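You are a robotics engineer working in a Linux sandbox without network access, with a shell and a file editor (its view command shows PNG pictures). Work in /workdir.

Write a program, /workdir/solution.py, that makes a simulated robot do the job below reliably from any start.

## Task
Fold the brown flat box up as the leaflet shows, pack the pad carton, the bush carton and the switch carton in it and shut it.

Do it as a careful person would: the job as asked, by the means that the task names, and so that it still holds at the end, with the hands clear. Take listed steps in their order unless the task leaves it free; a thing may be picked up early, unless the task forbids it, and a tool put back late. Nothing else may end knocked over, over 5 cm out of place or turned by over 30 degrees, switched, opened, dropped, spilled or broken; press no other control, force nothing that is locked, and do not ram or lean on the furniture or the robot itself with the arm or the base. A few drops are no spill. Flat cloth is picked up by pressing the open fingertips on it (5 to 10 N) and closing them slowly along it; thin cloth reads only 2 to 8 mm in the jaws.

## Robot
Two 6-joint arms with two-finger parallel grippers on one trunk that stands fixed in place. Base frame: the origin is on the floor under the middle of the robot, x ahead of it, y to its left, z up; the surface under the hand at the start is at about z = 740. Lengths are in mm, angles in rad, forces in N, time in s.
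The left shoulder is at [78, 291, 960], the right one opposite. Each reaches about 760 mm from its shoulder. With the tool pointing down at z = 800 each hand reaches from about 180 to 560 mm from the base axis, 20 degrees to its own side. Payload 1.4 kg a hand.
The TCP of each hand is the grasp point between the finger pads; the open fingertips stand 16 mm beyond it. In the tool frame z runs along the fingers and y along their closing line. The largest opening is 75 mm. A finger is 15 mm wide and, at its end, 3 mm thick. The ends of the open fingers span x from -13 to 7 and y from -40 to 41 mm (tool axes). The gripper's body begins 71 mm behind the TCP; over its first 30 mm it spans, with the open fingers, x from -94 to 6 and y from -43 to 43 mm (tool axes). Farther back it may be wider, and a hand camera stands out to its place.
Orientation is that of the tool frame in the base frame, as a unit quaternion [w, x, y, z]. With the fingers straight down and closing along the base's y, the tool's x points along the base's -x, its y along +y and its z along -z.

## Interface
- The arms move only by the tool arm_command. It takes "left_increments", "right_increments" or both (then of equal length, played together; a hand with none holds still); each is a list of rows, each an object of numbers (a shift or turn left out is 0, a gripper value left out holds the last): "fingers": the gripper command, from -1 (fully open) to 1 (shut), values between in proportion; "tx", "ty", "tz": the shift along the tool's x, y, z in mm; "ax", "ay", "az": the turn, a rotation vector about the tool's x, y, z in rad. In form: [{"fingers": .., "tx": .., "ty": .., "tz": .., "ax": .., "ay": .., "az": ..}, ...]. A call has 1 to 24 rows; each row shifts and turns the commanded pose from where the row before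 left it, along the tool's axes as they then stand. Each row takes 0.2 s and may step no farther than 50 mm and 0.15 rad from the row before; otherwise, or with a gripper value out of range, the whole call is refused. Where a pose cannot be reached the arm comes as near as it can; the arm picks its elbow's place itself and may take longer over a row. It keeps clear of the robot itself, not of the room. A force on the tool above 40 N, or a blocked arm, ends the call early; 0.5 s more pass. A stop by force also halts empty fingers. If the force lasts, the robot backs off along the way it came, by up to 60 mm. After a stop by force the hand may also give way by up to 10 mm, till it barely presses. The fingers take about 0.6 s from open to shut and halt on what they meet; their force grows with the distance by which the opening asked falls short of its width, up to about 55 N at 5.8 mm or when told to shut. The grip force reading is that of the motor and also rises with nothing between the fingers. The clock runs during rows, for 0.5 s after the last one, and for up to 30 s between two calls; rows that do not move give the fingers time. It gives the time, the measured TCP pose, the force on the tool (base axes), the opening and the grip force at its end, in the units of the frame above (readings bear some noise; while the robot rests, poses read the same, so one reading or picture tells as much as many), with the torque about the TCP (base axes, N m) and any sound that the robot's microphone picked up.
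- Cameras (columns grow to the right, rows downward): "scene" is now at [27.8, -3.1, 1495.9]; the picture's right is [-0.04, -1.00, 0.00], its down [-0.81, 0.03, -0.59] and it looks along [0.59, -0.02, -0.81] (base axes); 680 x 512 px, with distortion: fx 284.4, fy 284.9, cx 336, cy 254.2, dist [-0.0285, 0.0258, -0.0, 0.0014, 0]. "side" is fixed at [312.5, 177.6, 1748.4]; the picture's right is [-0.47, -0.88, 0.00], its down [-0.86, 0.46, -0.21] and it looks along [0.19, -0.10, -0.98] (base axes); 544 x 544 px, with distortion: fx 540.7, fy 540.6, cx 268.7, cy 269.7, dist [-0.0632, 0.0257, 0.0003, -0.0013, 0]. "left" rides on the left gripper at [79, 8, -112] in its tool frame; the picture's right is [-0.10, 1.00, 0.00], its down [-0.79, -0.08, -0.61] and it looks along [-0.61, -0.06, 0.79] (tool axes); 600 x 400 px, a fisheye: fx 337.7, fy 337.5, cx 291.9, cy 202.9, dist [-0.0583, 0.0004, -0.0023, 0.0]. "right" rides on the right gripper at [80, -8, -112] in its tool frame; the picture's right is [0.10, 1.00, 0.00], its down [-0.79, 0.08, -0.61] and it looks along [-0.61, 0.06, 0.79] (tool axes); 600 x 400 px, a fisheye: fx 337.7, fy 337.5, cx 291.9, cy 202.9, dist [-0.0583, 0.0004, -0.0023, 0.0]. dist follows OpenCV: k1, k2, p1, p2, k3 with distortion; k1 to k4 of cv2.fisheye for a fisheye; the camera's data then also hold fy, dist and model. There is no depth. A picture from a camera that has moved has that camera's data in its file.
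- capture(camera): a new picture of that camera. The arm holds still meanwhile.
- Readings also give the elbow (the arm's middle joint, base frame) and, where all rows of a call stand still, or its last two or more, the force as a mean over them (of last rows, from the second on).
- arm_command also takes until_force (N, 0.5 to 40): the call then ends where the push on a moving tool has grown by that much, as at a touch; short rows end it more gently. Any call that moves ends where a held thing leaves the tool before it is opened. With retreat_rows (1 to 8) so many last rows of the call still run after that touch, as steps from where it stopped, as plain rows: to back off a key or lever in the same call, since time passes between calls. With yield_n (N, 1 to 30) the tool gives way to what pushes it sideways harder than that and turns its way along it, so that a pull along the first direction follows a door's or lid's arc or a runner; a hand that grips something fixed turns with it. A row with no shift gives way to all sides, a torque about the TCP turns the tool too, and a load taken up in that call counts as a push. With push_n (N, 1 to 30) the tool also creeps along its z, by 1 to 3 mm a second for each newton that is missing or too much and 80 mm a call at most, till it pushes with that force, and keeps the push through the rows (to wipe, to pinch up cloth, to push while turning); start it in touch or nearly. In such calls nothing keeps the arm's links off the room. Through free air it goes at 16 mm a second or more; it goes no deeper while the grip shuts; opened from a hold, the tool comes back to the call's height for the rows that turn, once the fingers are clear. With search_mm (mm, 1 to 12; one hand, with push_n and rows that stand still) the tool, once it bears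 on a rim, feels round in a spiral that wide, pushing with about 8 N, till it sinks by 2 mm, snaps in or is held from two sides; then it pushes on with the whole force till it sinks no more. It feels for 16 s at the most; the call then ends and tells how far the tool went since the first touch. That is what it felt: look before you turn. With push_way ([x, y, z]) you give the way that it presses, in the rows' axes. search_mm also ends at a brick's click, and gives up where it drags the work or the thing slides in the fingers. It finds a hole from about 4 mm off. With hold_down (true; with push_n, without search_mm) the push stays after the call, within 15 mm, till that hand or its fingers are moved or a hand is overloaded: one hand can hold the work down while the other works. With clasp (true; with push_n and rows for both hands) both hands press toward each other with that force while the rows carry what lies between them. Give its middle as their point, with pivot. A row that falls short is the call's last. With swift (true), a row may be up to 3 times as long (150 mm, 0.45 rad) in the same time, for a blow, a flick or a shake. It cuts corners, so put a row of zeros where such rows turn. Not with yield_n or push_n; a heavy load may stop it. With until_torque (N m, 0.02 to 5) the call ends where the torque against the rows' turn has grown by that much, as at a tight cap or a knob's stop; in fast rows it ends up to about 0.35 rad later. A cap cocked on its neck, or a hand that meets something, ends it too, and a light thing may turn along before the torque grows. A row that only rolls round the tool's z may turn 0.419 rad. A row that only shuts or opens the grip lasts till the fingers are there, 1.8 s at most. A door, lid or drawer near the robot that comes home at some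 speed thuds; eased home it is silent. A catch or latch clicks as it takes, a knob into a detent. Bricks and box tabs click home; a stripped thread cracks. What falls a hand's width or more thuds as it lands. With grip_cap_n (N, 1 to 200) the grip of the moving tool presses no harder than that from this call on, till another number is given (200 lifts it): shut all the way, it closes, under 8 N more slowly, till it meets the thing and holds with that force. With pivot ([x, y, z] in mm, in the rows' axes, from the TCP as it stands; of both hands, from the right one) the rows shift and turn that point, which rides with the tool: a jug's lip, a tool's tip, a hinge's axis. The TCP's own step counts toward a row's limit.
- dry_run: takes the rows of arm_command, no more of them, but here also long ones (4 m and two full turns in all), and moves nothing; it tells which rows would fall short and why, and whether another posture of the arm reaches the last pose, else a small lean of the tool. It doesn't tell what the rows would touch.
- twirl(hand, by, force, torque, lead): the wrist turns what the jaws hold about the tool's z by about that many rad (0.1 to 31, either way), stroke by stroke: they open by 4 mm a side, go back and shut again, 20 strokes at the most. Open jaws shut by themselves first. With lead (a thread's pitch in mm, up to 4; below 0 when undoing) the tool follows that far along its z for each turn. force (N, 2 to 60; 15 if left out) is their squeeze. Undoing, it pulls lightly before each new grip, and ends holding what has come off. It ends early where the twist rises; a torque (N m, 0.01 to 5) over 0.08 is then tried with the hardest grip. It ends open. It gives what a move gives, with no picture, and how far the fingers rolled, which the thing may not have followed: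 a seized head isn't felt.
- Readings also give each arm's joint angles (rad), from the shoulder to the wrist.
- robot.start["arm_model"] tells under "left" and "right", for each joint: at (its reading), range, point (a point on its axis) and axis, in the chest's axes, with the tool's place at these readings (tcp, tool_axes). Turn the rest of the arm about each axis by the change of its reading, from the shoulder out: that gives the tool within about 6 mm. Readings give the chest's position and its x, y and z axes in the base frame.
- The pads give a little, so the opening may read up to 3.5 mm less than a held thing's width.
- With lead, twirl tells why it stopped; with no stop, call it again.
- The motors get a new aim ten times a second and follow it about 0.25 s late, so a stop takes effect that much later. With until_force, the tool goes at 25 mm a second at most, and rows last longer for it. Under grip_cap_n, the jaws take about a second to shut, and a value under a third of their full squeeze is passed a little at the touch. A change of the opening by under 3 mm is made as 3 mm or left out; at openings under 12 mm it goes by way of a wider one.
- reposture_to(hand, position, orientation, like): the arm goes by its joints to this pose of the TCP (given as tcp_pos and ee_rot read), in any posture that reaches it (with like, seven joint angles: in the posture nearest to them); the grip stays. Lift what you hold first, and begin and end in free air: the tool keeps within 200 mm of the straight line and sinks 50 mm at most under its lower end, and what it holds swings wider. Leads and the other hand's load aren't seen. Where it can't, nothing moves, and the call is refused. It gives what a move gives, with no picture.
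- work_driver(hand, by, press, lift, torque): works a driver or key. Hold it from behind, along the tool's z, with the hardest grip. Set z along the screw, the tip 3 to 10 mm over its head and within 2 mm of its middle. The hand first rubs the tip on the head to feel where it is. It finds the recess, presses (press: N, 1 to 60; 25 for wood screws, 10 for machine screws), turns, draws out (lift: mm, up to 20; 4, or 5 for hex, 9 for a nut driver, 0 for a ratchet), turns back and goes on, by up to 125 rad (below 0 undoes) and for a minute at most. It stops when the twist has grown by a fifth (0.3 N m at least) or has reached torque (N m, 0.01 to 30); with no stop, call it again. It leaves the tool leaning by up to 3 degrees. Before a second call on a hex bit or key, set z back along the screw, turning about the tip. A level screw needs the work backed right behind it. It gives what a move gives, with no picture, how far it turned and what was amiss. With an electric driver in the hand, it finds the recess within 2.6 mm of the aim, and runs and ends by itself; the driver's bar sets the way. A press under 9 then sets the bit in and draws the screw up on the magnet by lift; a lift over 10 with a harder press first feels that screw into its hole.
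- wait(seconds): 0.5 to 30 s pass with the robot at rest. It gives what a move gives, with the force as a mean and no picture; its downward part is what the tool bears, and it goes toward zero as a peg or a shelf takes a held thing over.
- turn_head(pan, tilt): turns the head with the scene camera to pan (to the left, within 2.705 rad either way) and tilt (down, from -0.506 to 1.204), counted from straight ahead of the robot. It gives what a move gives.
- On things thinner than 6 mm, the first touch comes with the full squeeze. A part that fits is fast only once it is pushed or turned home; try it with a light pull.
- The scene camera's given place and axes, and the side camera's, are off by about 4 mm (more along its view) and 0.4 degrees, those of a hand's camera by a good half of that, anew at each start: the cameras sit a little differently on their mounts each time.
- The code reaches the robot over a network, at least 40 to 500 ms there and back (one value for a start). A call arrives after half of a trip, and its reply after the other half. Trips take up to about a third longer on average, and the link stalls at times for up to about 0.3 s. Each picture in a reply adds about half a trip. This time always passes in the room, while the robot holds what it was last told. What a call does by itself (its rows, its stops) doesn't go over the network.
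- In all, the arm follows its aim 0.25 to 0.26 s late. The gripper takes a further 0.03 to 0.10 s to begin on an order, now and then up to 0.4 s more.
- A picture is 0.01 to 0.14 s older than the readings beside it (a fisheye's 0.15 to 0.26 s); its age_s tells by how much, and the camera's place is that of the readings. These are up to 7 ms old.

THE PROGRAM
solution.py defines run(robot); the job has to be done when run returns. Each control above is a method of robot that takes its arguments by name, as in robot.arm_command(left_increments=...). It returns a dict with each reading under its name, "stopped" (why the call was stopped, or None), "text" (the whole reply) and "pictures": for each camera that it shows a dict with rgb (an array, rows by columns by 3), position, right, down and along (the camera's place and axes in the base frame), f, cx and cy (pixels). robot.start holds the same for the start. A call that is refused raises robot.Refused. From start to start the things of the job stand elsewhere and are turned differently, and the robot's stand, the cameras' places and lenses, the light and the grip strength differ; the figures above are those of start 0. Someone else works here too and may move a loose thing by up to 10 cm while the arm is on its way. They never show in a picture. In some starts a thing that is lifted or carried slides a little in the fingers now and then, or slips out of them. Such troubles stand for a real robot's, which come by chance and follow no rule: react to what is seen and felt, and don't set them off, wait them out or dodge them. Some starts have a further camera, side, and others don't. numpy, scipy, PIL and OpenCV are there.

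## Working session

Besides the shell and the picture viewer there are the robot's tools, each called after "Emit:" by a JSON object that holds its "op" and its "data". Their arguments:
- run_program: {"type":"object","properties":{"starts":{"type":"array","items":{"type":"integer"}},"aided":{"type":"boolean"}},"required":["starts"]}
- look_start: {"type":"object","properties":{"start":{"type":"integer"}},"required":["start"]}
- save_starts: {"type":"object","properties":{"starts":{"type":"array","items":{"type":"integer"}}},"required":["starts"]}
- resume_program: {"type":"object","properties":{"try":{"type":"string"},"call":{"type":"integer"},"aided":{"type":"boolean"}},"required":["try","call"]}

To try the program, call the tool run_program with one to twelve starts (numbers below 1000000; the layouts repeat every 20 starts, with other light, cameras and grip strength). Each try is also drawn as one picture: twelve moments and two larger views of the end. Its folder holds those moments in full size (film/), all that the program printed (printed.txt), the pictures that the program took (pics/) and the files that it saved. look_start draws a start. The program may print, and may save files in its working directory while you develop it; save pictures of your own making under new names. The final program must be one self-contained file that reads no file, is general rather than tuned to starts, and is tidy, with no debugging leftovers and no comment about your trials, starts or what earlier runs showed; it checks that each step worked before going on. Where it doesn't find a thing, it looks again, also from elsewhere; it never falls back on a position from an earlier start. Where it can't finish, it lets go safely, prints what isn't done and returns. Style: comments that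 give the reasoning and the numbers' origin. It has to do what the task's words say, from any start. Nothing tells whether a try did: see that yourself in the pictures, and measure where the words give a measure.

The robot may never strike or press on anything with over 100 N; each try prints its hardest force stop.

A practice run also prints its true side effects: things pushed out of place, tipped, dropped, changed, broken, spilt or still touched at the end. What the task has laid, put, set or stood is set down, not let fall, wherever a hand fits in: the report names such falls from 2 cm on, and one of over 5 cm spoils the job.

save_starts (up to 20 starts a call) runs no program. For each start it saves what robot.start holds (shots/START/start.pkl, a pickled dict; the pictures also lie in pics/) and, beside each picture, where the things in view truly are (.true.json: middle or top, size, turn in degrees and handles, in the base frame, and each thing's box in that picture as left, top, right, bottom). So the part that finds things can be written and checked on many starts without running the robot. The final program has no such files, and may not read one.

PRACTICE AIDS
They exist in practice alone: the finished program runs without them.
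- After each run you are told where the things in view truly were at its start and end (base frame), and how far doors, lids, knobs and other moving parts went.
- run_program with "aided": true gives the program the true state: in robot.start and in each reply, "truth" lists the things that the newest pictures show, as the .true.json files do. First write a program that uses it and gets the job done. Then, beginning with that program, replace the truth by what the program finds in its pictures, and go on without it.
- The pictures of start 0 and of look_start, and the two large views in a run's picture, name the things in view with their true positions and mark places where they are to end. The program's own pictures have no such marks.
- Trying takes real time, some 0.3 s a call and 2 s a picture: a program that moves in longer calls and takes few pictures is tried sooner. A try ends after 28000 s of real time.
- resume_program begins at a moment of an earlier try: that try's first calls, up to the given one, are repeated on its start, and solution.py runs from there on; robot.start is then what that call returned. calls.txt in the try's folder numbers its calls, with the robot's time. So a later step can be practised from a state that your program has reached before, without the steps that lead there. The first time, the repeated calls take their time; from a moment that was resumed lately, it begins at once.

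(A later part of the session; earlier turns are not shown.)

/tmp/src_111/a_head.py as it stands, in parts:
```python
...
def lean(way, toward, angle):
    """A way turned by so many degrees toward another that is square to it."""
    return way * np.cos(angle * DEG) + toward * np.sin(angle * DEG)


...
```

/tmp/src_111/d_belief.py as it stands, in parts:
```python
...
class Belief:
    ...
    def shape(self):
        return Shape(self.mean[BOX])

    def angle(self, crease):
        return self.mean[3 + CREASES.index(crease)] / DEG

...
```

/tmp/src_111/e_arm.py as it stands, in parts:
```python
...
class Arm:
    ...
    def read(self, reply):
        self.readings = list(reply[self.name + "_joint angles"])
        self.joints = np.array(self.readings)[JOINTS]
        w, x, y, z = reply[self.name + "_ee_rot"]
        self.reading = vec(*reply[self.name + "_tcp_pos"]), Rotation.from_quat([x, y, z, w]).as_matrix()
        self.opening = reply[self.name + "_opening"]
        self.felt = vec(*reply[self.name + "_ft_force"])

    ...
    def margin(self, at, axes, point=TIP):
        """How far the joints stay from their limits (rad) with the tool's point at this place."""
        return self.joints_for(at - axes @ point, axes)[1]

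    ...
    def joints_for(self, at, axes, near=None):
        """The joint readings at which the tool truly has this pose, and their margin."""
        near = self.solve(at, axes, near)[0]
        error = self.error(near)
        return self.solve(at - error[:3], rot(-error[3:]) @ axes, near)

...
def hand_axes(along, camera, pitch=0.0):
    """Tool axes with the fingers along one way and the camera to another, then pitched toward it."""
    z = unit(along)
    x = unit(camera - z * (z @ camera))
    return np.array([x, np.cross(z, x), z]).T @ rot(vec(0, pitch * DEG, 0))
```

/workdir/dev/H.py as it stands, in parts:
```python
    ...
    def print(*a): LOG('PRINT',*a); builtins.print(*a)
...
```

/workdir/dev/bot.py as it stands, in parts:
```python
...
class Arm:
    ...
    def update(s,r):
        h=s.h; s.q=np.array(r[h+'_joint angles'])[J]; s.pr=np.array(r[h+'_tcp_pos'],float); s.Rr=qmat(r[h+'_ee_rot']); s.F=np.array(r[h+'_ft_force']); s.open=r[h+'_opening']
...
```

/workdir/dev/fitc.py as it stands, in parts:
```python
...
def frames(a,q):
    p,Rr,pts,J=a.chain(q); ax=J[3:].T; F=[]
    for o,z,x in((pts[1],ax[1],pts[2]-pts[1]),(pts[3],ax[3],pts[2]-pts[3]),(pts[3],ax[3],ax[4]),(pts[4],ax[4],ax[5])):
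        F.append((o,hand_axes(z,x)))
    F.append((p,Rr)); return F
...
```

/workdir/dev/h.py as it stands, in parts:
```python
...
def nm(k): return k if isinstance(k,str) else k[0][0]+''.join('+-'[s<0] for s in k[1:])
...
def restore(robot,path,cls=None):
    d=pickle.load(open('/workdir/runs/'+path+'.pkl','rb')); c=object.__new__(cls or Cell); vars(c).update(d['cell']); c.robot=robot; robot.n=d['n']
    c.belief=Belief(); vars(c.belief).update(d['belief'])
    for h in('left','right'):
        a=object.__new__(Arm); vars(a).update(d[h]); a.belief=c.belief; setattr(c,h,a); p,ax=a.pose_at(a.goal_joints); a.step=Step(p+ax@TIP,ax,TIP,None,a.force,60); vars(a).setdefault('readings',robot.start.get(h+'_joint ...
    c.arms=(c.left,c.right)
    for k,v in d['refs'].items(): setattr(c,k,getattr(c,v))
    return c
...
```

View /tmp/m.png

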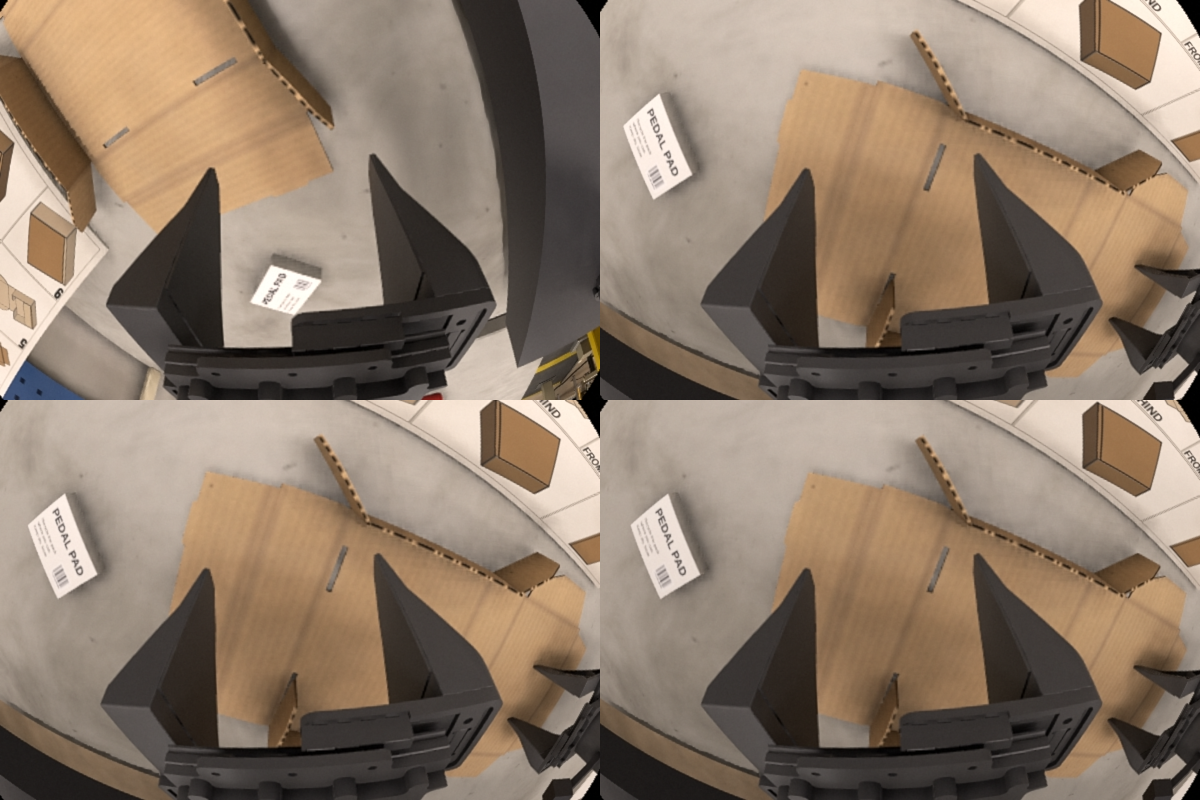

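Emit:
{"op": "run_program", "data": {"starts": [1006], "aided": true}}

```text
start 1006: the program ran to its end; ended at 878 s after 426 calls; force stops 0; side effects: none; picture: runs/112_start1006/film.png
truly, at the start (base frame, mm): brown flat box middle [304.0, -101.0, 741.0], turned 169.0 degrees; pad carton middle [392.0, 236.0, 748.0], turned -143.0 degrees; brown flat box inside top [304.0, -103.0, 743.0], turned 169.0 degrees; bush carton middle [342.0, -546.0, 750.0], turned 17.0 degrees; switch carton middle [469.0, -445.0, 751.0], turned 177.0 degrees; brown flat box front wall middle [323.0, -6.0, 741.0], turned to -0.0 degrees (shut 90.0, open 0.0); brown flat box wall top middle [329.0, 22.0, 741.0], turned to -0.0 degrees (shut 90.0, open 0.0); brown flat box left lid wing middle [380.0, -313.0, 741.0], turned to 0.0 degrees (shut 90.0, open 0.0); brown flat box inner wall middle [334.0, 50.0, 741.0], turned to -0.0 degrees (shut 90.0, open 0.0); brown flat box lid middle [267.0, -287.0, 741.0], turned to -0.0 degrees (shut 90.0, open 0.0); brown flat box right front ear middle [198.0, 19.0, 741.0], turned to -0.0 degrees (shut 90.0, open 0.0); brown flat box lid flap middle [250.0, -373.0, 741.0], turned to 0.0 degrees (shut 90.0, open 0.0); brown flat box left back ear middle [410.0, -221.0, 741.0], turned to 0.0 degrees (shut 90.0, open 0.0); brown flat box right side middle [179.0, -76.0, 741.0], turned to 0.0 degrees (shut 90.0, open 0.0); brown flat box back wall middle [285.0, -197.0, 741.0], turned to -0.0 degrees (shut 90.0, open 0.0); brown flat box left front ear middle [448.0, -31.0, 741.0], turned to -0.0 degrees (shut 90.0, open 0.0)
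truly, at the end (base frame, mm): brown flat box middle [376.0, 7.0, 742.0], turned -180.0 degrees; pad carton middle [387.0, 291.0, 748.0], turned -142.0 degrees; brown flat box inside top [376.0, 5.0, 743.0], turned -180.0 degrees; bush carton middle [342.0, -546.0, 750.0], turned 17.0 degrees; switch carton middle [469.0, -445.0, 751.0], turned 177.0 degrees; brown flat box lid flap middle [376.0, -270.0, 742.0], turned to 0.1 degrees (shut 90.0, open 0.0); brown flat box right lid wing middle [260.0, -186.0, 742.0], turned to 0.1 degrees (shut 90.0, open 0.0); brown flat box lid middle [376.0, -182.0, 741.0], turned to 0.0 degrees (shut 90.0, open 0.0); brown flat box inner wall middle [376.0, 161.0, 741.0], turned to 0.1 degrees (shut 90.0, open 0.0); brown flat box wall top middle [376.0, 133.0, 742.0], turned to -0.1 degrees (shut 90.0, open 0.0); brown flat box left lid wing middle [493.0, -186.0, 742.0], turned to 0.2 degrees (shut 90.0, open 0.0); brown flat box right back ear middle [267.0, -89.0, 767.0], turned to -14.3 degrees (shut 90.0, open 0.0); brown flat box front wall middle [376.0, 104.0, 742.0], turned to 0.0 degrees (shut 90.0, open 0.0); brown flat box right front ear middle [303.0, 73.0, 768.0], turned to 93.8 degrees (shut 90.0, open 0.0); brown flat box back wall middle [376.0, -90.0, 742.0], turned to -0.0 degrees (shut 90.0, open 0.0); brown flat box left front ear middle [495.0, 97.0, 769.0], turned to -42.4 degrees (shut 90.0, open 0.0)
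truly, parts that move: brown flat box front wall turns from 90 (shut) to 0 (open) degrees: -0 at the start, -0.1 to 0.1 on the way, 0 at the end; brown flat box wall top turns from 90 (shut) to 0 (open) degrees: -0 at the start, -0.2 to -0 on the way, -0.1 at the end; brown flat box left lid wing turns from 90 (shut) to 0 (open) degrees: 0 at the start, 0 to 0.2 on the way, 0.2 at the end; brown flat box inner wall turns from 90 (shut) to 0 (open) degrees: -0 at the start, -0 to 0.2 on the way, 0.1 at the end; brown flat box lid turns from 90 (shut) to 0 (open) degrees: -0 at the start, -0.2 to -0 on the way, 0 at the end; brown flat box right front ear turns from 90 (shut) to 0 (open) degrees: -0 at the start, -30.5 to 165.2 on the way, 93.8 at the end; brown flat box lid flap turns from 90 (shut) to 0 (open) degrees: 0 at the start, -0.1 to 0.1 on the way, 0.1 at the end; brown flat box left back ear turns from 90 (shut) to 0 (open) degrees: 0 at the start, -76 to 0.1 on the way, -42.4 at the end
fold up the far side: stopped in row 8 (left hand): the arm was blocked (hand on something outside); the commanded pose is now the measured one
fold up the far side: ('side', -1) stands at 0 degrees
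fold up the far side: stopped in row 1 (left hand): the arm was blocked (hand on something outside); the commanded pose is now the measured one
fold up the far side: ('side', -1) stands at 11 degrees
fold in the front ears: the left hand shut on nothing
fold in the front ears: ('ear', -1, -1) stands at -44 degrees
fold in the front ears: the left hand shut on nothing
fold in the front ears: ('ear', -1, -1) stands at -44 degrees
fold in the front ears: the left hand shut on nothing
fold in the front ears: ('ear', -1, -1) stands at -44 degrees
fold in the front ears: the left hand shut on nothing
fold in the front ears: ('ear', -1, -1) stands at -44 degrees
fold in the front ears: the left hand shut on nothing
fold in the front ears: ('ear', -1, -1) stands at -44 degrees
fold in the front ears: the left hand shut on nothing
fold in the front ears: ('ear', -1, -1) stands at -44 degrees
```

```bash
cd /workdir; L=runs/112_start1006/log.txt; grep -n "^==\|PRINT" $L | cut -c1-150; awk '/^== 4 /,/^== 5 /' $L | cut -c1-190 | tail -90
```

```text
1:== 0 find the blank call 0 t 0 real 0
6:== 1 calibrate the left arm call 6 t 6.8 real 13
24:== 2 calibrate the right arm call 31 t 49.6 real 72
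42:== 3 make room call 56 t 90.3 real 134
61:== 4 fold up the far side call 71 t 114.7 real 170
86:PRINT fold up the far side: stopped in row 8 (left hand): the arm was blocked (hand on something outside); the commanded pose is now the measured o
102:PRINT fold up the far side: ('side', -1) stands at 0 degrees
125:PRINT fold up the far side: stopped in row 1 (left hand): the arm was blocked (hand on something outside); the commanded pose is now the measured 
141:PRINT fold up the far side: ('side', -1) stands at 11 degrees
178:== 5 fold up the near side call 186 t 339.7 real 448
234:== 6 fold in the front ears call 245 t 451.9 real 585
256:PRINT fold in the front ears: the left hand shut on nothing
271:PRINT fold in the front ears: ('ear', -1, -1) stands at -44 degrees
282:PRINT fold in the front ears: the left hand shut on nothing
297:PRINT fold in the front ears: ('ear', -1, -1) stands at -44 degrees
308:PRINT fold in the front ears: the left hand shut on nothing
323:PRINT fold in the front ears: ('ear', -1, -1) stands at -44 degrees
334:PRINT fold in the front ears: the left hand shut on nothing
349:PRINT fold in the front ears: ('ear', -1, -1) stands at -44 degrees
360:PRINT fold in the front ears: the left hand shut on nothing
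375:PRINT fold in the front ears: ('ear', -1, -1) stands at -44 degrees
386:PRINT fold in the front ears: the left hand shut on nothing
401:PRINT fold in the front ears: ('ear', -1, -1) stands at -44 degrees
back_off:130 f e[1,2,-1] o70 L3 F[1,0,0] b e[2,-2,-2] o70 L4 F[1,-1,0] #103 
sights:189 f e[1,2,-1] o70 L3 F[1,1,0] b e[2,-2,-2] o70 L4 F[1,-1,-1] #104 
   fit p105 298 dbox [-6.1  0.9] 0.2
sights:198 f e[-1,-2,-2] o75 L5 F[2,-3,-1] #106 
sights:200 f e[2,1,-1] o75 L1 F[4,2,-2] #109 
sights:198 b e[-1,1,0] o75 L5 F[4,2,-2] #110 
sights:200 b e[3,-1,0] o75 L2 F[2,-1,-2] #113 
   scan {'s-': (-2, 0.9)}
   scan {'e-+': (-2, 0.1)}
   scan {'e--': (-2, 0.0)}
   fit p111 297 dbox [-5.9  1. ] 0.3
   fit p111 204 dbox [-6.6  0.1] 0.2
   fit p111 170 dbox [-6.7  0.9] 0.2
PRINT fold up the far side: ('side', -1) stands at 0 degrees
back_off:128 f e[1,2,-2] o75 L6 F[-2,0,-1] #114 
back_off:128 b e[1,-1,-2] o75 L6 F[0,0,-2] #115 
back_off:130 f e[0,-1,-1] o75 L5 F[0,0,2] b e[-1,-1,0] o75 L5 F[1,0,0] #116 
fold_side:81 f e[0,-1,-2] o75 L4 F[-1,0,0] #117 
__init__:90 b e[-1,1,-1] o50 L6 F[0,1,0] #118 
flick:164 f e[-1,-2,-1] o50 L8 F[-1,0,1] #119 
   fit p120 111 dbox [-7.   0.4] -0.0
touch_bench:116 f e[1,-3,2] o50 L20 F[2,-2,4] #122 
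press:96 b e[-2,0,1] o50 L72 F[3,1,22] #123 
lift:143 f e[-2,-2,2] o50 L46 F[-5,0,3] #124 
lift:148 f e[-1,-1,0] o50 L35 F[-8,2,0] #125 
lift:148 f e[-1,-1,-2] o50 L34 F[-5,0,-1] #126 
lift:148 f e[-1,-1,-2] o50 L33 F[-7,1,-2] #127 
lift:148 f e[-1,-1,-2] o50 L33 F[-4,-1,-2] #128 
lift:157 f e[-1,-3,0] o50 L3 F[5,-1,0] #129 
flick:171 f e[-2,-1,2] o50 L21 F[-2,1,5] #130 
lift:143 f e[-1,2,2] o50 L75 F[-7,-2,4] #131 
lift:148 f e[-2,-1,-4] o50 L60 F[-6,-1,-1] #132 s-=4
lift:148 f e[-2,-1,-2] o50 L59 F[-7,-2,-3] #133 s-=7
lift:148 f e[-2,-1,-3] o50 L72 F[-10,-1,-1] #134 box [339, 24, 741] -180.0 t0 s-=18
   ! 135 stopped in row 1 (left hand): the arm was blocked (hand on something outside); the commanded pose is now the measured one
lift:148 f e[-7,-3,-2] o50 L1 F[0,0,0] #137 box [338, 25, 741] -179.0 t0 s-=11
PRINT fold up the far side: stopped in row 1 (left hand): the arm was blocked (hand on something outside); the commanded pose is now the measured one
back_off:128 f e[-1,-1,2] o70 L4 F[3,-1,-2] #138 
back_off:128 b e[1,1,-3] o70 L9 F[1,1,-2] #139 
back_off:130 f e[1,1,0] o70 L2 F[0,1,0] b e[1,-1,0] o70 L2 F[1,-1,-1] #140 
sights:189 f e[1,1,0] o70 L2 F[1,1,0] b e[1,-1,0] o70 L2 F[2,-2,-1] #141 
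   fit p142 305 dbox [-5.4  0.8] 0.2
sights:198 f e[0,-2,-2] o75 L6 F[2,-2,-1] #143 
sights:200 f e[3,0,-1] o75 L1 F[3,1,0] #146 
sights:198 b e[0,2,0] o75 L6 F[3,2,-1] #147 
sights:200 b e[2,-1,-1] o75 L2 F[3,-2,-2] #150 
   scan {'s-': (10, 11.0)}
   scan {'e-+': (-2, 0.1)}
   scan {'e--': (-2, 0.0)}
   fit p148 303 dbox [-5.7  0.9] 0.2
   fit p148 207 dbox [-6.6  0.6] 0.3
   fit p148 168 dbox [-6.7  0.9] 0.3
PRINT fold up the far side: ('side', -1) stands at 11 degrees
back_off:128 f e[2,1,-2] o75 L5 F[0,-1,-1] #151 
back_off:128 b e[1,-1,-1] o75 L5 F[1,0,-2] #152 
back_off:130 f e[2,0,-2] o75 L4 F[0,0,0] b e[0,0,-1] o75 L4 F[2,-1,0] #153 
fold_side:81 f e[2,0,-2] o75 L4 F[0,1,1] #154 
__init__:90 b e[1,1,0] o50 L6 F[1,1,0] #155 
fold_side:94 f e[0,-3,1] o50 L6 F[0,0,0] #156 
   fit p157 106 dbox [-7.2  0.2] 0.1
press:96 b e[-1,0,1] o50 L70 F[2,-1,21] #159 
overfold_side:50 f e[-1,-2,0] o50 L45 F[-9,0,0] #160 s-=9
overfold_side:53 f e[-3,-2,-4] o50 L45 F[-9,2,-2] #161 s-=22
overfold_side:53 f e[-7,-3,-4] o50 L49 F[-11,0,-1] #162 s-=36
overfold_side:53 f e[-9,-4,0] o50 L49 F[-7,0,1] #163 box [337, 25, 741] -179.0 t0 s-=55
overfold_side:53 f e[5,-4,3] o50 L41 F[-3,-1,3] #164 s-=93
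overfold_side:60 f e[17,0,-6] o50 L36 F[-6,2,1] #165 s-=134
overfold_side:60 f e[7,0,-3] o50 L36 F[-3,1,3] #166 
overfold_side:60 f e[-1,1,2] o50 L39 F[-6,2,4] #167 e-+=-2 e--=-2
overfold_side:64 f e[-1,1,1] o50 L55 F[-3,-1,6] #168 s-=136
overfold_side:64 f e[-1,2,1] o50 L69 F[-5,0,7] #169 s-=138 e-+=-7 e--=-7
overfold_side:64 f e[0,3,0] o50 L82 F[-6,0,9] #170 s-=141 e-+=-12 e--=-12
overfold_side:64 f e[1,3,-1] o50 L93 F[-7,1,11] #171 s-=143 e-+=-18 e--=-18
overfold_side:64 f e[1,3,-1] o50 L104 F[-7,1,13] #172 s-=146 e-+=-25 e--=-25
overfold_side:64 f e[1,4,-1] o50 L114 F[-8,2,14] #173 s-=148 e-+=-32 e--=-32
overfold_side:68 f e[3,-3,-6] o50 L12 F[0,0,-2] #175 s-=96 e-+=-43 e--=-43
leave:99 b e[1,1,-1] o50 L7 F[-1,-1,-1] #176 
sights:189 f e[2,1,-2] o50 L2 F[3,2,-2] b e[1,-1,0] o50 L2 F[0,-1,-1] #177 
   fit p178 350 dbox [-5.   1.2] 0.4
sights:198 f e[-1,-1,-2] o75 L5 F[3,-3,-1] #179 
sights:200 f e[3,0,-1] o75 L1 F[4,2,-2] #182 
sights:198 b e[0,1,-2] o75 L6 F[3,3,-1] #183 
sights:200 b e[3,0,-1] o75 L2 F[-1,-1,0] #186 
   scan {'s-': (96, 95.5)}
   scan {'e-+': (-44, -42.7)}
   scan {'e--': (-44, -42.7)}
   fit p184 350 dbox [-5.   1.4] 0.4
   fit p184 261 dbox [-3.7  1.3] 0.3
   fit p184 177 dbox [-4.   1.1] 0.4
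== 5 fold up the near side call 186 t 339.7 real 448
```

```bash
cd /workdir; L=runs/112_start1006/log.txt; sed -n '61,87p' $L | cut -c1-190; echo; sed -n '234,283p' $L | cut -c1-190; grep -l "blocked" runs/*/log.txt | tr '\n' ' '
```

```text
== 4 fold up the far side call 71 t 114.7 real 170
drag:254 f e[2,-1,0] o0 L3 F[3,-4,0] b e[-1,-1,0] o0 L4 F[0,1,1] #72 
   fit p73 109 dbox [-6.5  1.4] 0.0
drag:258 f e[0,0,1] o0 L31 F[-1,0,12] b e[-2,-1,2] o0 L21 F[1,1,14] #75 box [304, -101, 742] 169.0 t0 
drag:266 f e[-2,3,2] o0 L32 F[-2,4,10] b e[7,10,2] o0 L35 F[3,5,9] #76 box [337, 14, 742] 178.0 t0 
drag:274 f e[0,0,2] o0 L36 F[-2,2,12] b e[6,6,2] o0 L45 F[5,5,11] #77 box [338, 17, 742] 178.0 t0 
drag:274 f e[0,-2,2] o0 L36 F[-2,3,11] b e[4,4,2] o0 L50 F[5,4,12] #78 box [338, 19, 742] 179.0 t0 
drag:274 f e[2,-5,2] o0 L32 F[-1,4,12] b e[-1,-2,2] o0 L48 F[1,4,12] #79 box [340, 23, 742] 180.0 t0 
drag:274 f e[1,-5,2] o0 L29 F[-3,3,12] b e[-1,-2,2] o0 L46 F[2,4,11] #80 
drag:276 f e[3,-2,-1] o0 L7 F[0,0,-2] b e[2,1,-3] o0 L8 F[0,0,-3] #81 
   fit p82 170 dbox [-6.8  0. ] -0.1
   fit p84 227 dbox [-6.   0.8] 0.2
fold_side:81 f e[3,0,-1] o0 L2 F[3,1,0] #86 
__init__:90 b e[-1,0,1] o50 L7 F[-1,0,0] #87 
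flick:164 f e[1,-1,0] o50 L8 F[0,0,1] #88 
   fit p89 112 dbox [-7.3  0.6] -0.1
touch_bench:116 f e[2,-2,2] o50 L20 F[0,-1,7] #91 
press:96 b e[-2,0,2] o50 L72 F[1,0,20] #92 box [340, 23, 741] 180.0 t0 
lift:143 f e[-1,-1,2] o50 L45 F[-5,0,2] #93 
lift:148 f e[0,-1,0] o50 L35 F[-7,1,-1] #94 
lift:148 f e[0,-1,-1] o50 L34 F[-6,0,-2] #95 
lift:157 f e[0,-1,0] o50 L4 F[4,-1,1] #96 
flick:171 f e[-1,0,2] o50 L21 F[-2,-1,6] #97 
   ! 98 stopped in row 8 (left hand): the arm was blocked (hand on something outside); the commanded pose is now the measured one
lift:143 f e[-6,2,1] o50 L1 F[-1,0,0] #100 box [340, 24, 741] 180.0 t0 
PRINT fold up the far side: stopped in row 8 (left hand): the arm was blocked (hand on something outside); the commanded pose is now the measured one
back_off:128 f e[1,-3,-2] o70 L8 F[3,-1,-1] #101 

== 6 fold in the front ears call 245 t 451.9 real 585
drag:254 f e[-1,-1,1] o30 L4 F[0,-1,0] b e[1,0,-2] o0 L5 F[1,0,0] #246 
   fit p247 256 dbox [-5.6  0.7] 0.4 s-:98/95
drag:258 f e[0,-1,0] o0 L28 F[0,0,11] b e[-1,0,1] o0 L26 F[0,0,12] #249 box [394, 34, 742] 178.0 t0 
drag:266 f e[-4,-3,1] o0 L34 F[-2,-2,9] b e[-4,-3,2] o0 L33 F[-3,-4,10] #250 box [378, 6, 742] 179.0 t0 
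drag:274 f e[-3,-2,1] o0 L36 F[-1,-4,12] b e[-1,-2,2] o0 L40 F[-2,-5,10] #251 box [377, 5, 742] 179.0 t0 
drag:276 f e[1,-3,-2] o0 L8 F[0,-1,-2] b e[2,0,-1] o0 L7 F[-1,1,-1] #252 
   fit p253 267 dbox [-5.9  1.5] 0.7 s-:98/95
   fit p255 284 dbox [-6.1  1.3] 0.6 s-:98/95
fold_ears:109 f e[1,0,-1] o0 L2 F[3,2,-1] #257 
__init__:90 b e[-1,1,1] o70 L7 F[0,1,1] #258 
press:96 b e[-1,0,0] o70 L49 F[1,0,19] #259 
roll_over:205 f e[-1,-2,-2] o72 L6 F[0,-1,1] #260 
   fit p261 131 dbox [-4.1  1. ] 0.7 e++:-19/-14
roll_over:208 f e[3,-5,-3] o16 L5 F[1,0,0] #263 e+-=12
roll_over:209 f e[0,-3,-3] o2 L2 F[1,-1,0] #264 box [375, 6, 742] 180.0 t0 s+=90 e+-=23
roll_over:210 f e[0,1,1] o2 L2 F[-1,-1,3] #266 box [375, 6, 744] 180.0 t2 back=2 e+-=165
roll_over:213 f e[1,-2,-1] o30 L5 F[1,-1,-1] #268 box [375, 6, 742] 180.0 t0 back=-0 e+-=94
roll_over:205 f e[1,-5,-3] o75 L5 F[-2,3,0] #270 
   fit p271 196 dbox [-3.4  3.8] 0.2 s-:98/95 e++:-19/-14
roll_over:208 f e[-2,-1,1] o16 L3 F[2,-2,1] #273 
roll_over:209 f e[-2,-1,1] o0 L3 F[1,-1,1] #274 
PRINT fold in the front ears: the left hand shut on nothing
back_off:128 f e[-3,-2,-3] o20 L8 F[0,0,-1] #275 
back_off:128 b e[2,0,-1] o75 L6 F[1,0,-3] #276 box [376, 6, 742] 180.0 t0 
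back_off:130 f e[1,0,0] o20 L1 F[2,1,-1] b e[1,-1,0] o75 L2 F[1,-1,0] #278 
sights:189 f e[1,-1,-1] o20 L1 F[1,2,-1] b e[1,-1,0] o75 L2 F[1,0,-2] #279 
   fit p280 389 dbox [-4.8  2.5] 0.1 e++:-18/-14 e+-:90/94
sights:198 f e[0,-3,-2] o75 L5 F[-1,0,1] #281 
sights:200 f e[0,0,-1] o75 L1 F[1,1,0] #284 
sights:198 b e[-2,0,1] o75 L5 F[2,4,-1] #285 
sights:200 b e[2,0,0] o75 L2 F[3,-2,-2] #288 
   scan {'e+-': (96, 93.8)}
   scan {'e--': (-44, -42.5)}
   fit p286 390 dbox [-5.  2.] 0.1 e++:-18/-14
   fit p286 252 dbox [-5.3  1.2] 0.0 e++:-18/-14
   fit p286 204 dbox [-5.2  1.1] 0.1 e++:-18/-14
PRINT fold in the front ears: ('ear', -1, -1) stands at -44 degrees
back_off:128 f e[1,1,-1] o75 L5 F[-1,-1,0] #289 
back_off:128 b e[1,0,0] o75 L5 F[1,0,-2] #290 
back_off:130 f e[-1,-1,0] o75 L6 F[0,0,1] b e[-1,0,-1] o75 L4 F[-2,1,2] #291 
fold_ears:109 f e[-1,-1,0] o75 L6 F[0,0,0] #292 
__init__:90 b e[-1,2,-1] o70 L7 F[0,0,1] #293 
press:96 b e[-2,1,1] o70 L50 F[1,1,19] #294 
roll_over:205 f e[0,-6,-1] o75 L8 F[0,0,0] #296 
   fit p297 207 dbox [-6.6  1.7] 0.0 s-:98/95 e++:-18/-14
roll_over:208 f e[-1,-1,0] o16 L3 F[0,-1,0] #299 
roll_over:209 f e[-1,-1,0] o0 L3 F[2,-1,1] #300 
PRINT fold in the front ears: the left hand shut on nothing
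back_off:128 f e[-2,-2,-4] o20 L9 F[-1,0,-1] #301 
runs/015_start4/log.txt runs/018_start4/log.txt runs/019_start4/log.txt runs/020_start4/log.txt runs/057_start13/log.txt runs/060_start13/log.txt runs/089_start0/log.txt runs/089_start11/log.txt runs/089_start13/log.txt runs/089_start8/log.txt runs/091_start8/log.txt runs/092_start8/log.txt runs/102_start13/log.txt runs/103_start6/log.txt runs/112_start1006/log.txt 
```

```bash
cd /workdir; for s in 1000 1005; do echo $s; grep -n -B3 -A1 reposture runs/111_start$s/calls.txt | tail -8; done; grep -h -B3 -A1 "blocked\|passed its limit" runs/103_start6/log.txt runs/102_start13/log.txt runs/106_start21/log.txt runs/106_start28/log.txt | grep -v PRINT | cut -c1-170
python - <<'E'
import glob,re
for f in sorted(glob.glob('runs/10[3-6]_*/log.txt')):
    L=open(f).read().split('\n'); o=[]
    for i,l in enumerate(L):
        if l.startswith('overfold_side:68') :
            n=0;j=i-1
            while L[j].startswith('overfold_side:64'): n+=1;j-=1
            s=''.join(L[j:i]); a=re.findall(r's[+-]=(\d+)',s); e=re.findall(r'e[+-][+-]=(-?\d+)',s)
            o.append('n%d top%s e%s -> %s'%(n,a[-1] if a else '?',e[-1] if e else '?',' '.join(re.findall(r'[se][+-]+=-?\d+',l))))
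    if o: print(f[5:17],' | '.join(o))
E
```

```text
1000
387-387 698.2 s arm_command
--
403-403 722.3 s arm_command
404-404 724.9 s arm_command
405-405 727.4 s arm_command
406:406 728.2 s reposture_to
407:407 729.0 s reposture_to
408-408 729.1 s capture
1005
383:383 749.4 s reposture_to
384:384 750.3 s reposture_to
385-385 752.2 s arm_command
386-386 753.5 s arm_command
387-387 755.3 s arm_command
388:388 756.2 s reposture_to
389:389 757.0 s reposture_to
390-390 759.0 s arm_command
overfold_side:60 f e[1,3,1] o50 F[-5,1,7] #84 s-=138 e-+=-7 e--=-7
overfold_side:60 f e[1,4,0] o50 F[-6,1,10] #85 s-=142 e-+=-13 e--=-13
overfold_side:60 f e[1,5,1] o50 F[-5,0,9] #86 e-+=-18 e--=-18
   ! 87 stopped in row 1 (left hand): the arm was blocked (hand on something outside); the commanded pose is now the measured one
overfold_side:60 f e[-13,8,3] o50 F[-2,0,1] #89 box [330, 17, 741] -179.0 t0 s-=105 e-+=-6 e--=-6
back_off:120 f e[0,-3,-3] o70 F[2,0,-2] #90 box [324, 18, 742] -177.0 t0 s-=81
--
overfold_side:60 f e[1,5,-1] o50 F[-7,1,8] #86 e-+=-19 e--=-19
overfold_side:60 f e[0,5,-1] o50 F[-8,1,12] #87 s-=146 e-+=-25 e--=-25
overfold_side:60 f e[0,5,-1] o50 F[-8,1,14] #88 s-=148 e-+=-32 e--=-32
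   ! 89 stopped in row 1 (left hand): the arm was blocked (hand on something outside); the commanded pose is now the measured one
overfold_side:60 f e[-11,10,-1] o50 F[0,-1,1] #91 box [345, 31, 741] 179.0 t0 s-=136 e-+=-25 e--=-25
back_off:110 f e[0,-3,-3] o70 F[1,0,0] #92 box [335, 36, 742] -177.0 t0 s-=85
--
   fit p277 144 dbox [ 4.4 -0.9] 0.3 s-:97/92 e+-:96/93
roll_over:208 b e[-1,-1,2] o16 L5 F[1,0,1] #279 
roll_over:209 b e[-1,-1,2] o2 L5 F[2,-1,3] #280 box [365, 7, 743] -180.0 t1 front=-5 inner=2 back=2 s-=94
   ! 281 stopped in row 17 (left hand): the force on the tool passed its limit at 40 N (the readings are from after the stop); the commanded pose is now the measured one
roll_over:210 b e[21,82,6] o2 L1 F[-1,-1,0] #283 box [356, 5, 742] 176.0 t0 front=0 inner=-0 back=-0 e-+=22
back_off:128 f e[1,-1,-2] o75 L7 F[1,0,-1] #284 
--
drag:254 f e[1,-4,2] o0 L6 F[5,-2,0] b e[2,-1,-1] o0 L3 F[0,0,0] #72 
   fit p73 132 dbox [1.6 0.9] -0.1
drag:258 f e[2,-1,1] o0 L32 F[1,-2,10] b e[2,-2,2] o0 L15 F[0,-1,14] #75 box [375, -43, 742] 166.0 t0 
   ! 76 stopped in row 3 (left hand): the force on the tool passed its limit at 40 N (the readings are from after the stop); the commanded pose is now the measured one
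drag:266 f e[-86,49,1] o0 L1 F[-2,-1,0] b e[10,64,2] o0 L0 F[0,-1,1] #78 box [370, -38, 742] 168.0 t0 
back_off:128 f e[4,-4,-3] o20 L10 F[3,0,-1] #79 
106_start21/ n6 top148 e-31 -> s-=95 e-+=-42 e--=-42 | n5 top145 e-23 -> s+=88 e++=-14 e+-=-14
106_start22/ n5 top144 e-19 -> s-=88 e-+=-14 e--=-14 | n4 top144 e-21 -> s+=87 e++=-13 e+-=-13
106_start25/ n6 top149 e-34 -> s-=96 e-+=-43 e--=-43 | n5 top147 e-28 -> s+=92 e++=-32 e+-=-32
106_start27/ n5 top146 e-24 -> s-=92 e-+=-33 e--=-33 | n5 top144 e-22 -> s+=88 e++=-14 e+-=-14
106_start28/ n6 top148 e-33 -> s-=96 e-+=-43 e--=-43 | n4 top144 e-19 -> s+=87 e++=-13 e+-=-13
106_start31/ n5 top147 e-28 -> s+=95 e++=-41 e+-=-41 | n5 top144 e-21 -> s-=87 e-+=-13 e--=-13
106_start33/ n6 top149 e-34 -> s-=96 e-+=-43 e--=-43 | n4 top144 e-19 -> s+=87 e++=-13 e+-=-13
106_start35/ n6 top148 e-31 -> s-=96 e-+=-43 e--=-43 | n5 top146 e-26 -> s+=89 e++=-19 e+-=-18
106_start36/ n6 top147 e-29 -> s-=95 e-+=-42 e--=-42 | n4 top144 e-19 -> s+=87 e++=-13 e+-=-13
106_start37/ n5 top147 e-28 -> s-=95 e-+=-40 e--=-40 | n5 top145 e-22 -> s+=88 e++=-13 e+-=-13
106_start38/ n5 top143 e-18 -> s-=87 e-+=-13 e--=-13 | n5 top144 e-21 -> s+=88 e++=-13 e+-=-13
106_start39/ n5 top146 e-26 -> s-=95 e-+=-40 e--=-40 | n5 top145 e-22 -> s+=88 e++=-14 e+-=-14
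```

```bash
cd /workdir; cat dev/h.py | cut -c1-220; head -c 900 dev/tp.py; cat /tmp/e.py
```

```text
# dev harness: logging, truth, checkpoints
import glob, pickle, json, sys, time, os
for _f in sorted(glob.glob(''+globals().get('SRC','/workdir/dev/src_old')+'/*.py')): exec(compile(open(_f).read(),_f,'exec'))
np.set_printoptions(suppress=True,precision=1,linewidth=200)
_log=open('log.txt','w')
def LOG(*a): _log.write(' '.join(map(str,a))+'\n'); _log.flush()
SHORT={'front wall':'front','wall top':'top','inner wall':'inner','back wall':'back','lid':'lid','lid flap':'flap','right side':('side',1),'left side':('side',-1),'right lid wing':('wing',1),'left lid wing':('wing',-1),
 'right back ear':('ear',1,1),'right front ear':('ear',1,-1),'left back ear':('ear',-1,1),'left front ear':('ear',-1,-1)}
def nm(k): return k if isinstance(k,str) else k[0][0]+''.join('+-'[s<0] for s in k[1:])
class Spy:
    def __init__(s,r): s.r=r; s.start=r.start; s.Refused=r.Refused; s.n=0; s.last=r.start; s.T={}; s.told={}; s.note(r.start)
    def note(s,rep):
        s.last=rep; s.t=rep.get('t',vars(s).get('t',0))
        for t in rep.get('truth',[]): s.T[t['name']]=t
        s.fresh={t['name'] for t in rep.get('truth',[])}
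    def __getattr__(s,k):
        f=getattr(s.r,k)
        def g(**kw):
            s.n+=1; rep=f(**kw)
            if k!='dry_run':
                s.note(rep)
                for l in rep['text'].split('\n'):
                    if any(w in l for w in('sound','short','stopped','reach','click','hear','thud')) and 'held thing' not in l: LOG('   !',s.n,l[:70 if 'held thing' in l else 200])
            return rep
        return g
    def angles(s): return {k:s.T['brown flat box '+n].get('now',0) for n,k in SHORT.items() if 'brown flat box '+n in s.fresh}
    def box(s):
        t=s.T.get('brown flat box'); return None if t is None else vec(*t['centre'][:2],t['yaw'])
    def say(s):
        t=s.T.get('brown flat box',{}); b='box %s %s t%s '%([int(v) for v in t['centre']],t['yaw'],t['tilt']) if t else ''; b,s.lb=(b if b!=vars(s).get('lb') else ''),b
        return ('#%d '%s.n)+b+' '.join('%s=%.0f'%(nm(k),v) for k,v in s.angles().items() if abs(v-s.told.get(k,0))>1.5 and not s.told.update({k:v}))
def plain(o): return {k:v for k,v in vars(o).items() if not isinstance(v,(Belief,Arm,Spy,Cell)) and k not in('arms','robot','step') and not callable(v)}
def checkpoint(c,name):
    d=dict(n=c.robot.n,cell=plain(c),refs={k:v.name for k,v in vars(c).items() if isinstance(v,Arm)},belief=plain(c.belief),left=plain(c.left),right=plain(c.right))
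    pickle.dump(d,open(name+'.pkl','wb')); LOG('CHECKPOINT',name,'call',c.robot.n,'t',c.robot.last.get('t'))
def restore(robot,path,cls=None):
    d=pickle.load(open('/workdir/runs/'+path+'.pkl','rb')); c=object.__new__(cls or Cell); vars(c).update(d['cell']); c.robot=robot; robot.n=d['n']
    c.belief=Belief(); vars(c.belief).update(d['belief'])
    for h in('left','right'):
        a=object.__new__(Arm); vars(a).update(d[h]); a.belief=c.belief; setattr(c,h,a); p,ax=a.pose_at(a.goal_joints); a.step=Step(p+ax@TIP,ax,TIP,None,a.force,60); vars(a).setdefault('readings',robot.start.get(h+'_joint
    c.arms=(c.left,c.right)
    for k,v in d['refs'].items(): setattr(c,k,getattr(c,v))
    return c
def overlay(pic,shape):
    im=pic.rgb.copy()
    for u in silhouette(shape,pic)[2]:
        if np.abs(u).max()<2000: cv2.circle(im,(int(round(u[0])),int(round(u[1]))),1,(255,0,0),-1)
    return im
def save(name,im): cv2.imwrite(name+'.png',im[...,::-1])
def guarded(fn,c):
    import traceback
    try: fn(c)
    except (Exception,SystemExit): LOG(traceback.format_exc()[-400:])
import os,sys; os.chdir('/tmp')
exec(open('/workdir/dev/ts.py').read())
def lp(f):
    d=pickle.load(open('/workdir/runs/'+f+'.pkl' if not f.startswith('/') else f,'rb')); v=d['pic']; b=Belief(); vars(b).update(d['belief'])
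    p=Picture(dict(rgb=cv2.imdecode(d['png'],1)[...,::-1].copy(),position=v['position'],right=v['axes'][:,0],down=v['axes'][:,1],along=v['axes'][:,2],f=1,cx=0,cy=0)); vars(p).update(v)
    return d,b,p
def show(ims,cols=3,sc=1):
    h=max(i.shape[0] for i in ims); w=max(i.shape[1] for i in ims); M=np.zeros((h*((len(ims)+cols-1)//cols),w*cols,3),'u1')
    for k,i in enumerate(ims):
        i=i if i.ndim==3 else np.dstack([i]*3); M[k//cols*h:k//cols*h+i.shape[0],k%cols*w:k%cols*w+i.shape[1]]=i
    cv2.imwrite('/workdir/pics/m.png',cv2.resize(M,None,fx=sc,fy=sc,interpolation=cv2.INTER_AREA)[...,::-1])
def zoom(im): return cv2.resize(im[220:380,220:460],None,fx=2.5,fy=2.5def sub(p,a,b,n=1):
    s=open(p).read(); assert s.count(a)>=1,(p,a); open(p,'w').write(s.replace(a,b) if n==0 else s.replace(a,b,n))
def cut(p,a,b,new):
    s=open(p).read(); i=s.index(a); j=s.index(b,i) if b else len(s); open(p,'w').write(s[:i]+new+s[j:])
```

```bash
cd /workdir; cat > dev/te.py <<'E'
import os; os.chdir('/tmp'); SRC='/workdir/src'
exec(open('/workdir/dev/h.py').read())
class R: start={}; n=0
def load(p): return restore(R(),p)
def ranges(c,sy,sx,pitches=(0,-10,10),radius=41):
    arm=c.back if sy>0 else c.front; name=('ear',sx,sy); root,out,along=(131.5*sx,68*sy),(0,sy),(sx,0)
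    shift,axes=c.belief.shape().frames[PANELS[name][0]]
    centre,flat,crease,inward=shift+axes@vec(*root,0),axes@vec(*out,0),axes@vec(*along,0),axes[:,2]
    o=[]
    for side in(1,-1):
        for pitch in pitches:
            ok=[a for a in range(-66,167,8) if arm.margin(centre+radius*lean(flat,inward,a),hand_axes(-crease,side*lean(flat,inward,a),pitch))>0.14]
            seg=[(a) for a in ok if a-8 not in ok],[a for a in ok if a+8 not in ok]
            o.append('%+d/%d:%s'%(side,pitch,','.join('%d..%d'%s for s in zip(*seg))))
    return '%s %s side%.0f start%.0f '%(arm.name[0],nm(name),c.belief.angle(('side',sx)),c.belief.angle(name))+' '.join(o)
if __name__=='__main__':
  for p in sys.argv[1:]:
    c=load(p); print(p,c.belief.mean[:2])
    for sy in(-1,1):
        for sx in(c.mirror,-c.mirror): print('  ',ranges(c,sy,sx))
E
python dev/te.py 112_start1006/ck7 106_start21/ck7 106_start22/ck7 106_start31/ck7 2>&1 | tail -30; ls runs/112_start1006/*.pkl | grep ck
```

```text
Traceback (most recent call last):
  File "/workdir/dev/te.py", line 18, in <module>
    c=load(p); print(p,c.belief.mean[:2])
  File "/workdir/dev/te.py", line 4, in load
    def load(p): return restore(R(),p)
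                        ~~~~~~~^^^^^^^
  File "<string>", line 37, in restore
FileNotFoundError: [Errno 2] No such file or directory: '/workdir/runs/112_start1006/ck7.pkl'
runs/112_start1006/ck1.pkl
runs/112_start1006/ck2.pkl
runs/112_start1006/ck3.pkl
runs/112_start1006/ck4.pkl
runs/112_start1006/ck5.pkl
runs/112_start1006/ck6.pkl
```

```bash
cd /workdir; python dev/te.py 112_start1006/ck6 106_start21/ck7 106_start22/ck7 106_start31/ck7 2>&1 | tail -30; grep -h -A0 "roll_over:205" runs/106_start*/log.txt | awk '{print $2,$4}' | paste - - - - - - | head -14
```

```text
112_start1006/ck6 [390.6  35.3]
   l e+- side90 start-17 +1/0:-66..62 +1/-10:-66..54 +1/10:-66..70 -1/0:14..166 -1/-10:22..166 -1/10:6..166
   l e-- side98 start-43 +1/0:-50..166 +1/-10:-42..158 +1/10:-50..166 -1/0:-66..-10,118..166 -1/-10:-66..-10,126..166 -1/10:-66..-2,118..166
   r e++ side90 start-20 +1/0:-66..62 +1/-10:-66..54 +1/10:-66..70 -1/0:14..166 -1/-10:22..166 -1/10:14..166
   r e-+ side98 start-44 +1/0:-42..166 +1/-10:-42..166 +1/10:-50..166 -1/0:-66..-2,126..166 -1/-10:-66..-10,126..166 -1/10:-50..-2,118..158
106_start21/ck7 [368.9   5.6]
   l e+- side89 start96 +1/0:-66..70 +1/-10:-66..62 +1/10:-66..70 -1/0:22..166 -1/-10:22..166 -1/10:14..166
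   l e-- side97 start95 +1/0:-50..166 +1/-10:-42..158 +1/10:-50..166 -1/0:-66..-10,118..166 -1/-10:-66..-10,126..166 -1/10:-66..-2,118..166
   r e++ side89 start-13 +1/0:-66..62 +1/-10:-66..54 +1/10:-66..70 -1/0:14..166 -1/-10:22..166 -1/10:14..166
   r e-+ side97 start-44 +1/0:-42..166 +1/-10:-42..166 +1/10:-50..166 -1/0:-66..-2,126..166 -1/-10:-66..-10,126..166 -1/10:-50..-2,118..166
106_start22/ck7 [372.7   6.5]
   l e+- side88 start94 +1/0:-66..70 +1/-10:-66..62 +1/10:-66..70 -1/0:22..166 -1/-10:22..166 -1/10:14..166
   l e-- side90 start93 +1/0:-50..166 +1/-10:-42..158 +1/10:-50..166 -1/0:-66..-2,126..166 -1/-10:-66..-10,126..166 -1/10:-50..-2,118..166
   r e++ side88 start-12 +1/0:-66..62 +1/-10:-66..54 +1/10:-66..70 -1/0:14..166 -1/-10:22..166 -1/10:6..166
   r e-+ side90 start-16 +1/0:-42..166 +1/-10:-34..166 +1/10:-42..22,94..166 -1/0:-58..-2,126..166 -1/-10:-66..-2,134..166 -1/10:-42..6,126..158
106_start31/ck7 [368.9  -8.5]
   r e-- side88 start94 +1/0:-66..70 +1/-10:-66..62 +1/10:-66..70 -1/0:22..166 -1/-10:22..166 -1/10:14..166
   r e+- side97 start95 +1/0:-50..166 +1/-10:-42..158 +1/10:-50..166 -1/0:-66..-2,118..166 -1/-10:-66..-10,126..166 -1/10:-66..-2,118..166
   l e-+ side88 start-12 +1/0:-66..70 +1/-10:-66..62 +1/10:-66..70 -1/0:22..166 -1/-10:30..166 -1/10:14..166
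   l e++ side97 start-41 +1/0:-50..166 +1/-10:-42..158 +1/10:-50..166 -1/0:-66..-2,118..166 -1/-10:-66..-10,126..166 -1/10:-66..-2,118..166
f o66	 	f o46	 	b o64	 
b o47	 	b o46	 	b o46	 
b o46	 	f o64	 	f o46	 
b o60	 	b o46	 	b o46	 
b o46	 	f o75	 	f o46	 
b o75	 	b o48	 	b o46	 
b o46	 	f o66	 	f o46	 
b o63	 	b o46	 	b o46	 
b o46	 	f o58	 	f o47	 
b o64	 	b o46	 	b o46	 
b o46	 	f o65	 	f o46	 
b o64	 	b o46	 	b o46	 
b o46	 	f o65	 	f o46	 
b o60	 	b o47	 	b o46	 
```

```bash
cd /workdir; cat > /tmp/t1.py <<'E'
exec(open('/workdir/dev/te.py').read().split("if __name__")[0])
import glob
c=load('112_start1006/ck6')
for f in sorted(glob.glob('/workdir/runs/112_start1006/p2[5-9]*.pkl'))[3:9]:
    d=pickle.load(open(f,'rb')); vars(c.belief).update(d['belief']); print(f[-8:],c.belief.mean[:2]); print(ranges(c,-1,-1))
arm=c.front; name=('ear',-1,-1); shift,axes=c.belief.shape().frames[PANELS[name][0]]
centre,flat,crease,inward=shift+axes@vec(-131.5,-68,0),axes@vec(0,-1,0),axes@vec(-1,0,0),axes[:,2]
np.set_printoptions(precision=2); print(arm.limits.T)
for a in range(166,-60,-16):
    ax=hand_axes(-crease,lean(flat,inward,a),0); j,m=arm.joints_for(centre+41*lean(flat,inward,a)-ax@TIP,ax); print(a,j,round(m,2))
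E
python /tmp/t1.py
```

```text
p272.pkl [372.8   6. ]
l e-- side98 start-43 +1/0:-58..158 +1/-10:-50..150 +1/10:-58..158 -1/0:-66..-10,118..166 -1/-10:-66..-18,118..166 -1/10:-66..-10,110..166
p280.pkl [371.6   9.8]
l e-- side98 start-44 +1/0:-58..158 +1/-10:-50..150 +1/10:-58..158 -1/0:-66..-10,118..166 -1/-10:-66..-18,118..166 -1/10:-66..-10,110..166
p283.pkl [371.2   8.5]
l e-- side98 start-44 +1/0:-58..158 +1/-10:-50..150 +1/10:-58..158 -1/0:-66..-10,118..166 -1/-10:-66..-18,118..166 -1/10:-66..-10,110..166
p287.pkl [371.2   8.5]
l e-- side98 start-44 +1/0:-58..158 +1/-10:-50..150 +1/10:-58..158 -1/0:-66..-10,118..166 -1/-10:-66..-18,118..166 -1/10:-66..-10,110..166
p298.pkl [370.8   7.1]
l e-- side98 start-44 +1/0:-58..158 +1/-10:-50..150 +1/10:-58..158 -1/0:-66..-10,118..166 -1/-10:-66..-18,118..166 -1/10:-66..-10,110..166
[[-2.58 -1.54  0.42 -1.54  0.03 -2.06]
 [ 3.02  2.06  3.05  1.54  3.11  2.06]]
166 [0.56 0.78 1.53 0.64 1.69 2.  ] 0.06
150 [0.56 0.78 1.53 0.64 1.69 1.72] 0.34
134 [0.56 0.79 1.52 0.65 1.69 1.44] 0.62
118 [0.56 0.79 1.52 0.65 1.69 1.16] 0.89
102 [0.56 0.79 1.52 0.65 1.69 0.89] 0.89
86 [0.56 0.79 1.51 0.65 1.69 0.61] 0.88
70 [0.56 0.79 1.51 0.65 1.69 0.33] 0.88
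54 [0.56 0.79 1.51 0.65 1.69 0.05] 0.88
38 [ 0.56  0.79  1.51  0.65  1.69 -0.23] 0.88
22 [ 0.57  0.79  1.51  0.65  1.69 -0.5 ] 0.88
6 [ 0.57  0.79  1.52  0.65  1.69 -0.78] 0.89
-10 [ 0.57  0.79  1.52  0.65  1.69 -1.06] 0.89
-26 [ 0.57  0.78  1.52  0.65  1.69 -1.34] 0.72
-42 [ 0.57  0.78  1.53  0.64  1.69 -1.62] 0.44
-58 [ 0.57  0.78  1.53  0.64  1.69 -1.9 ] 0.16
```

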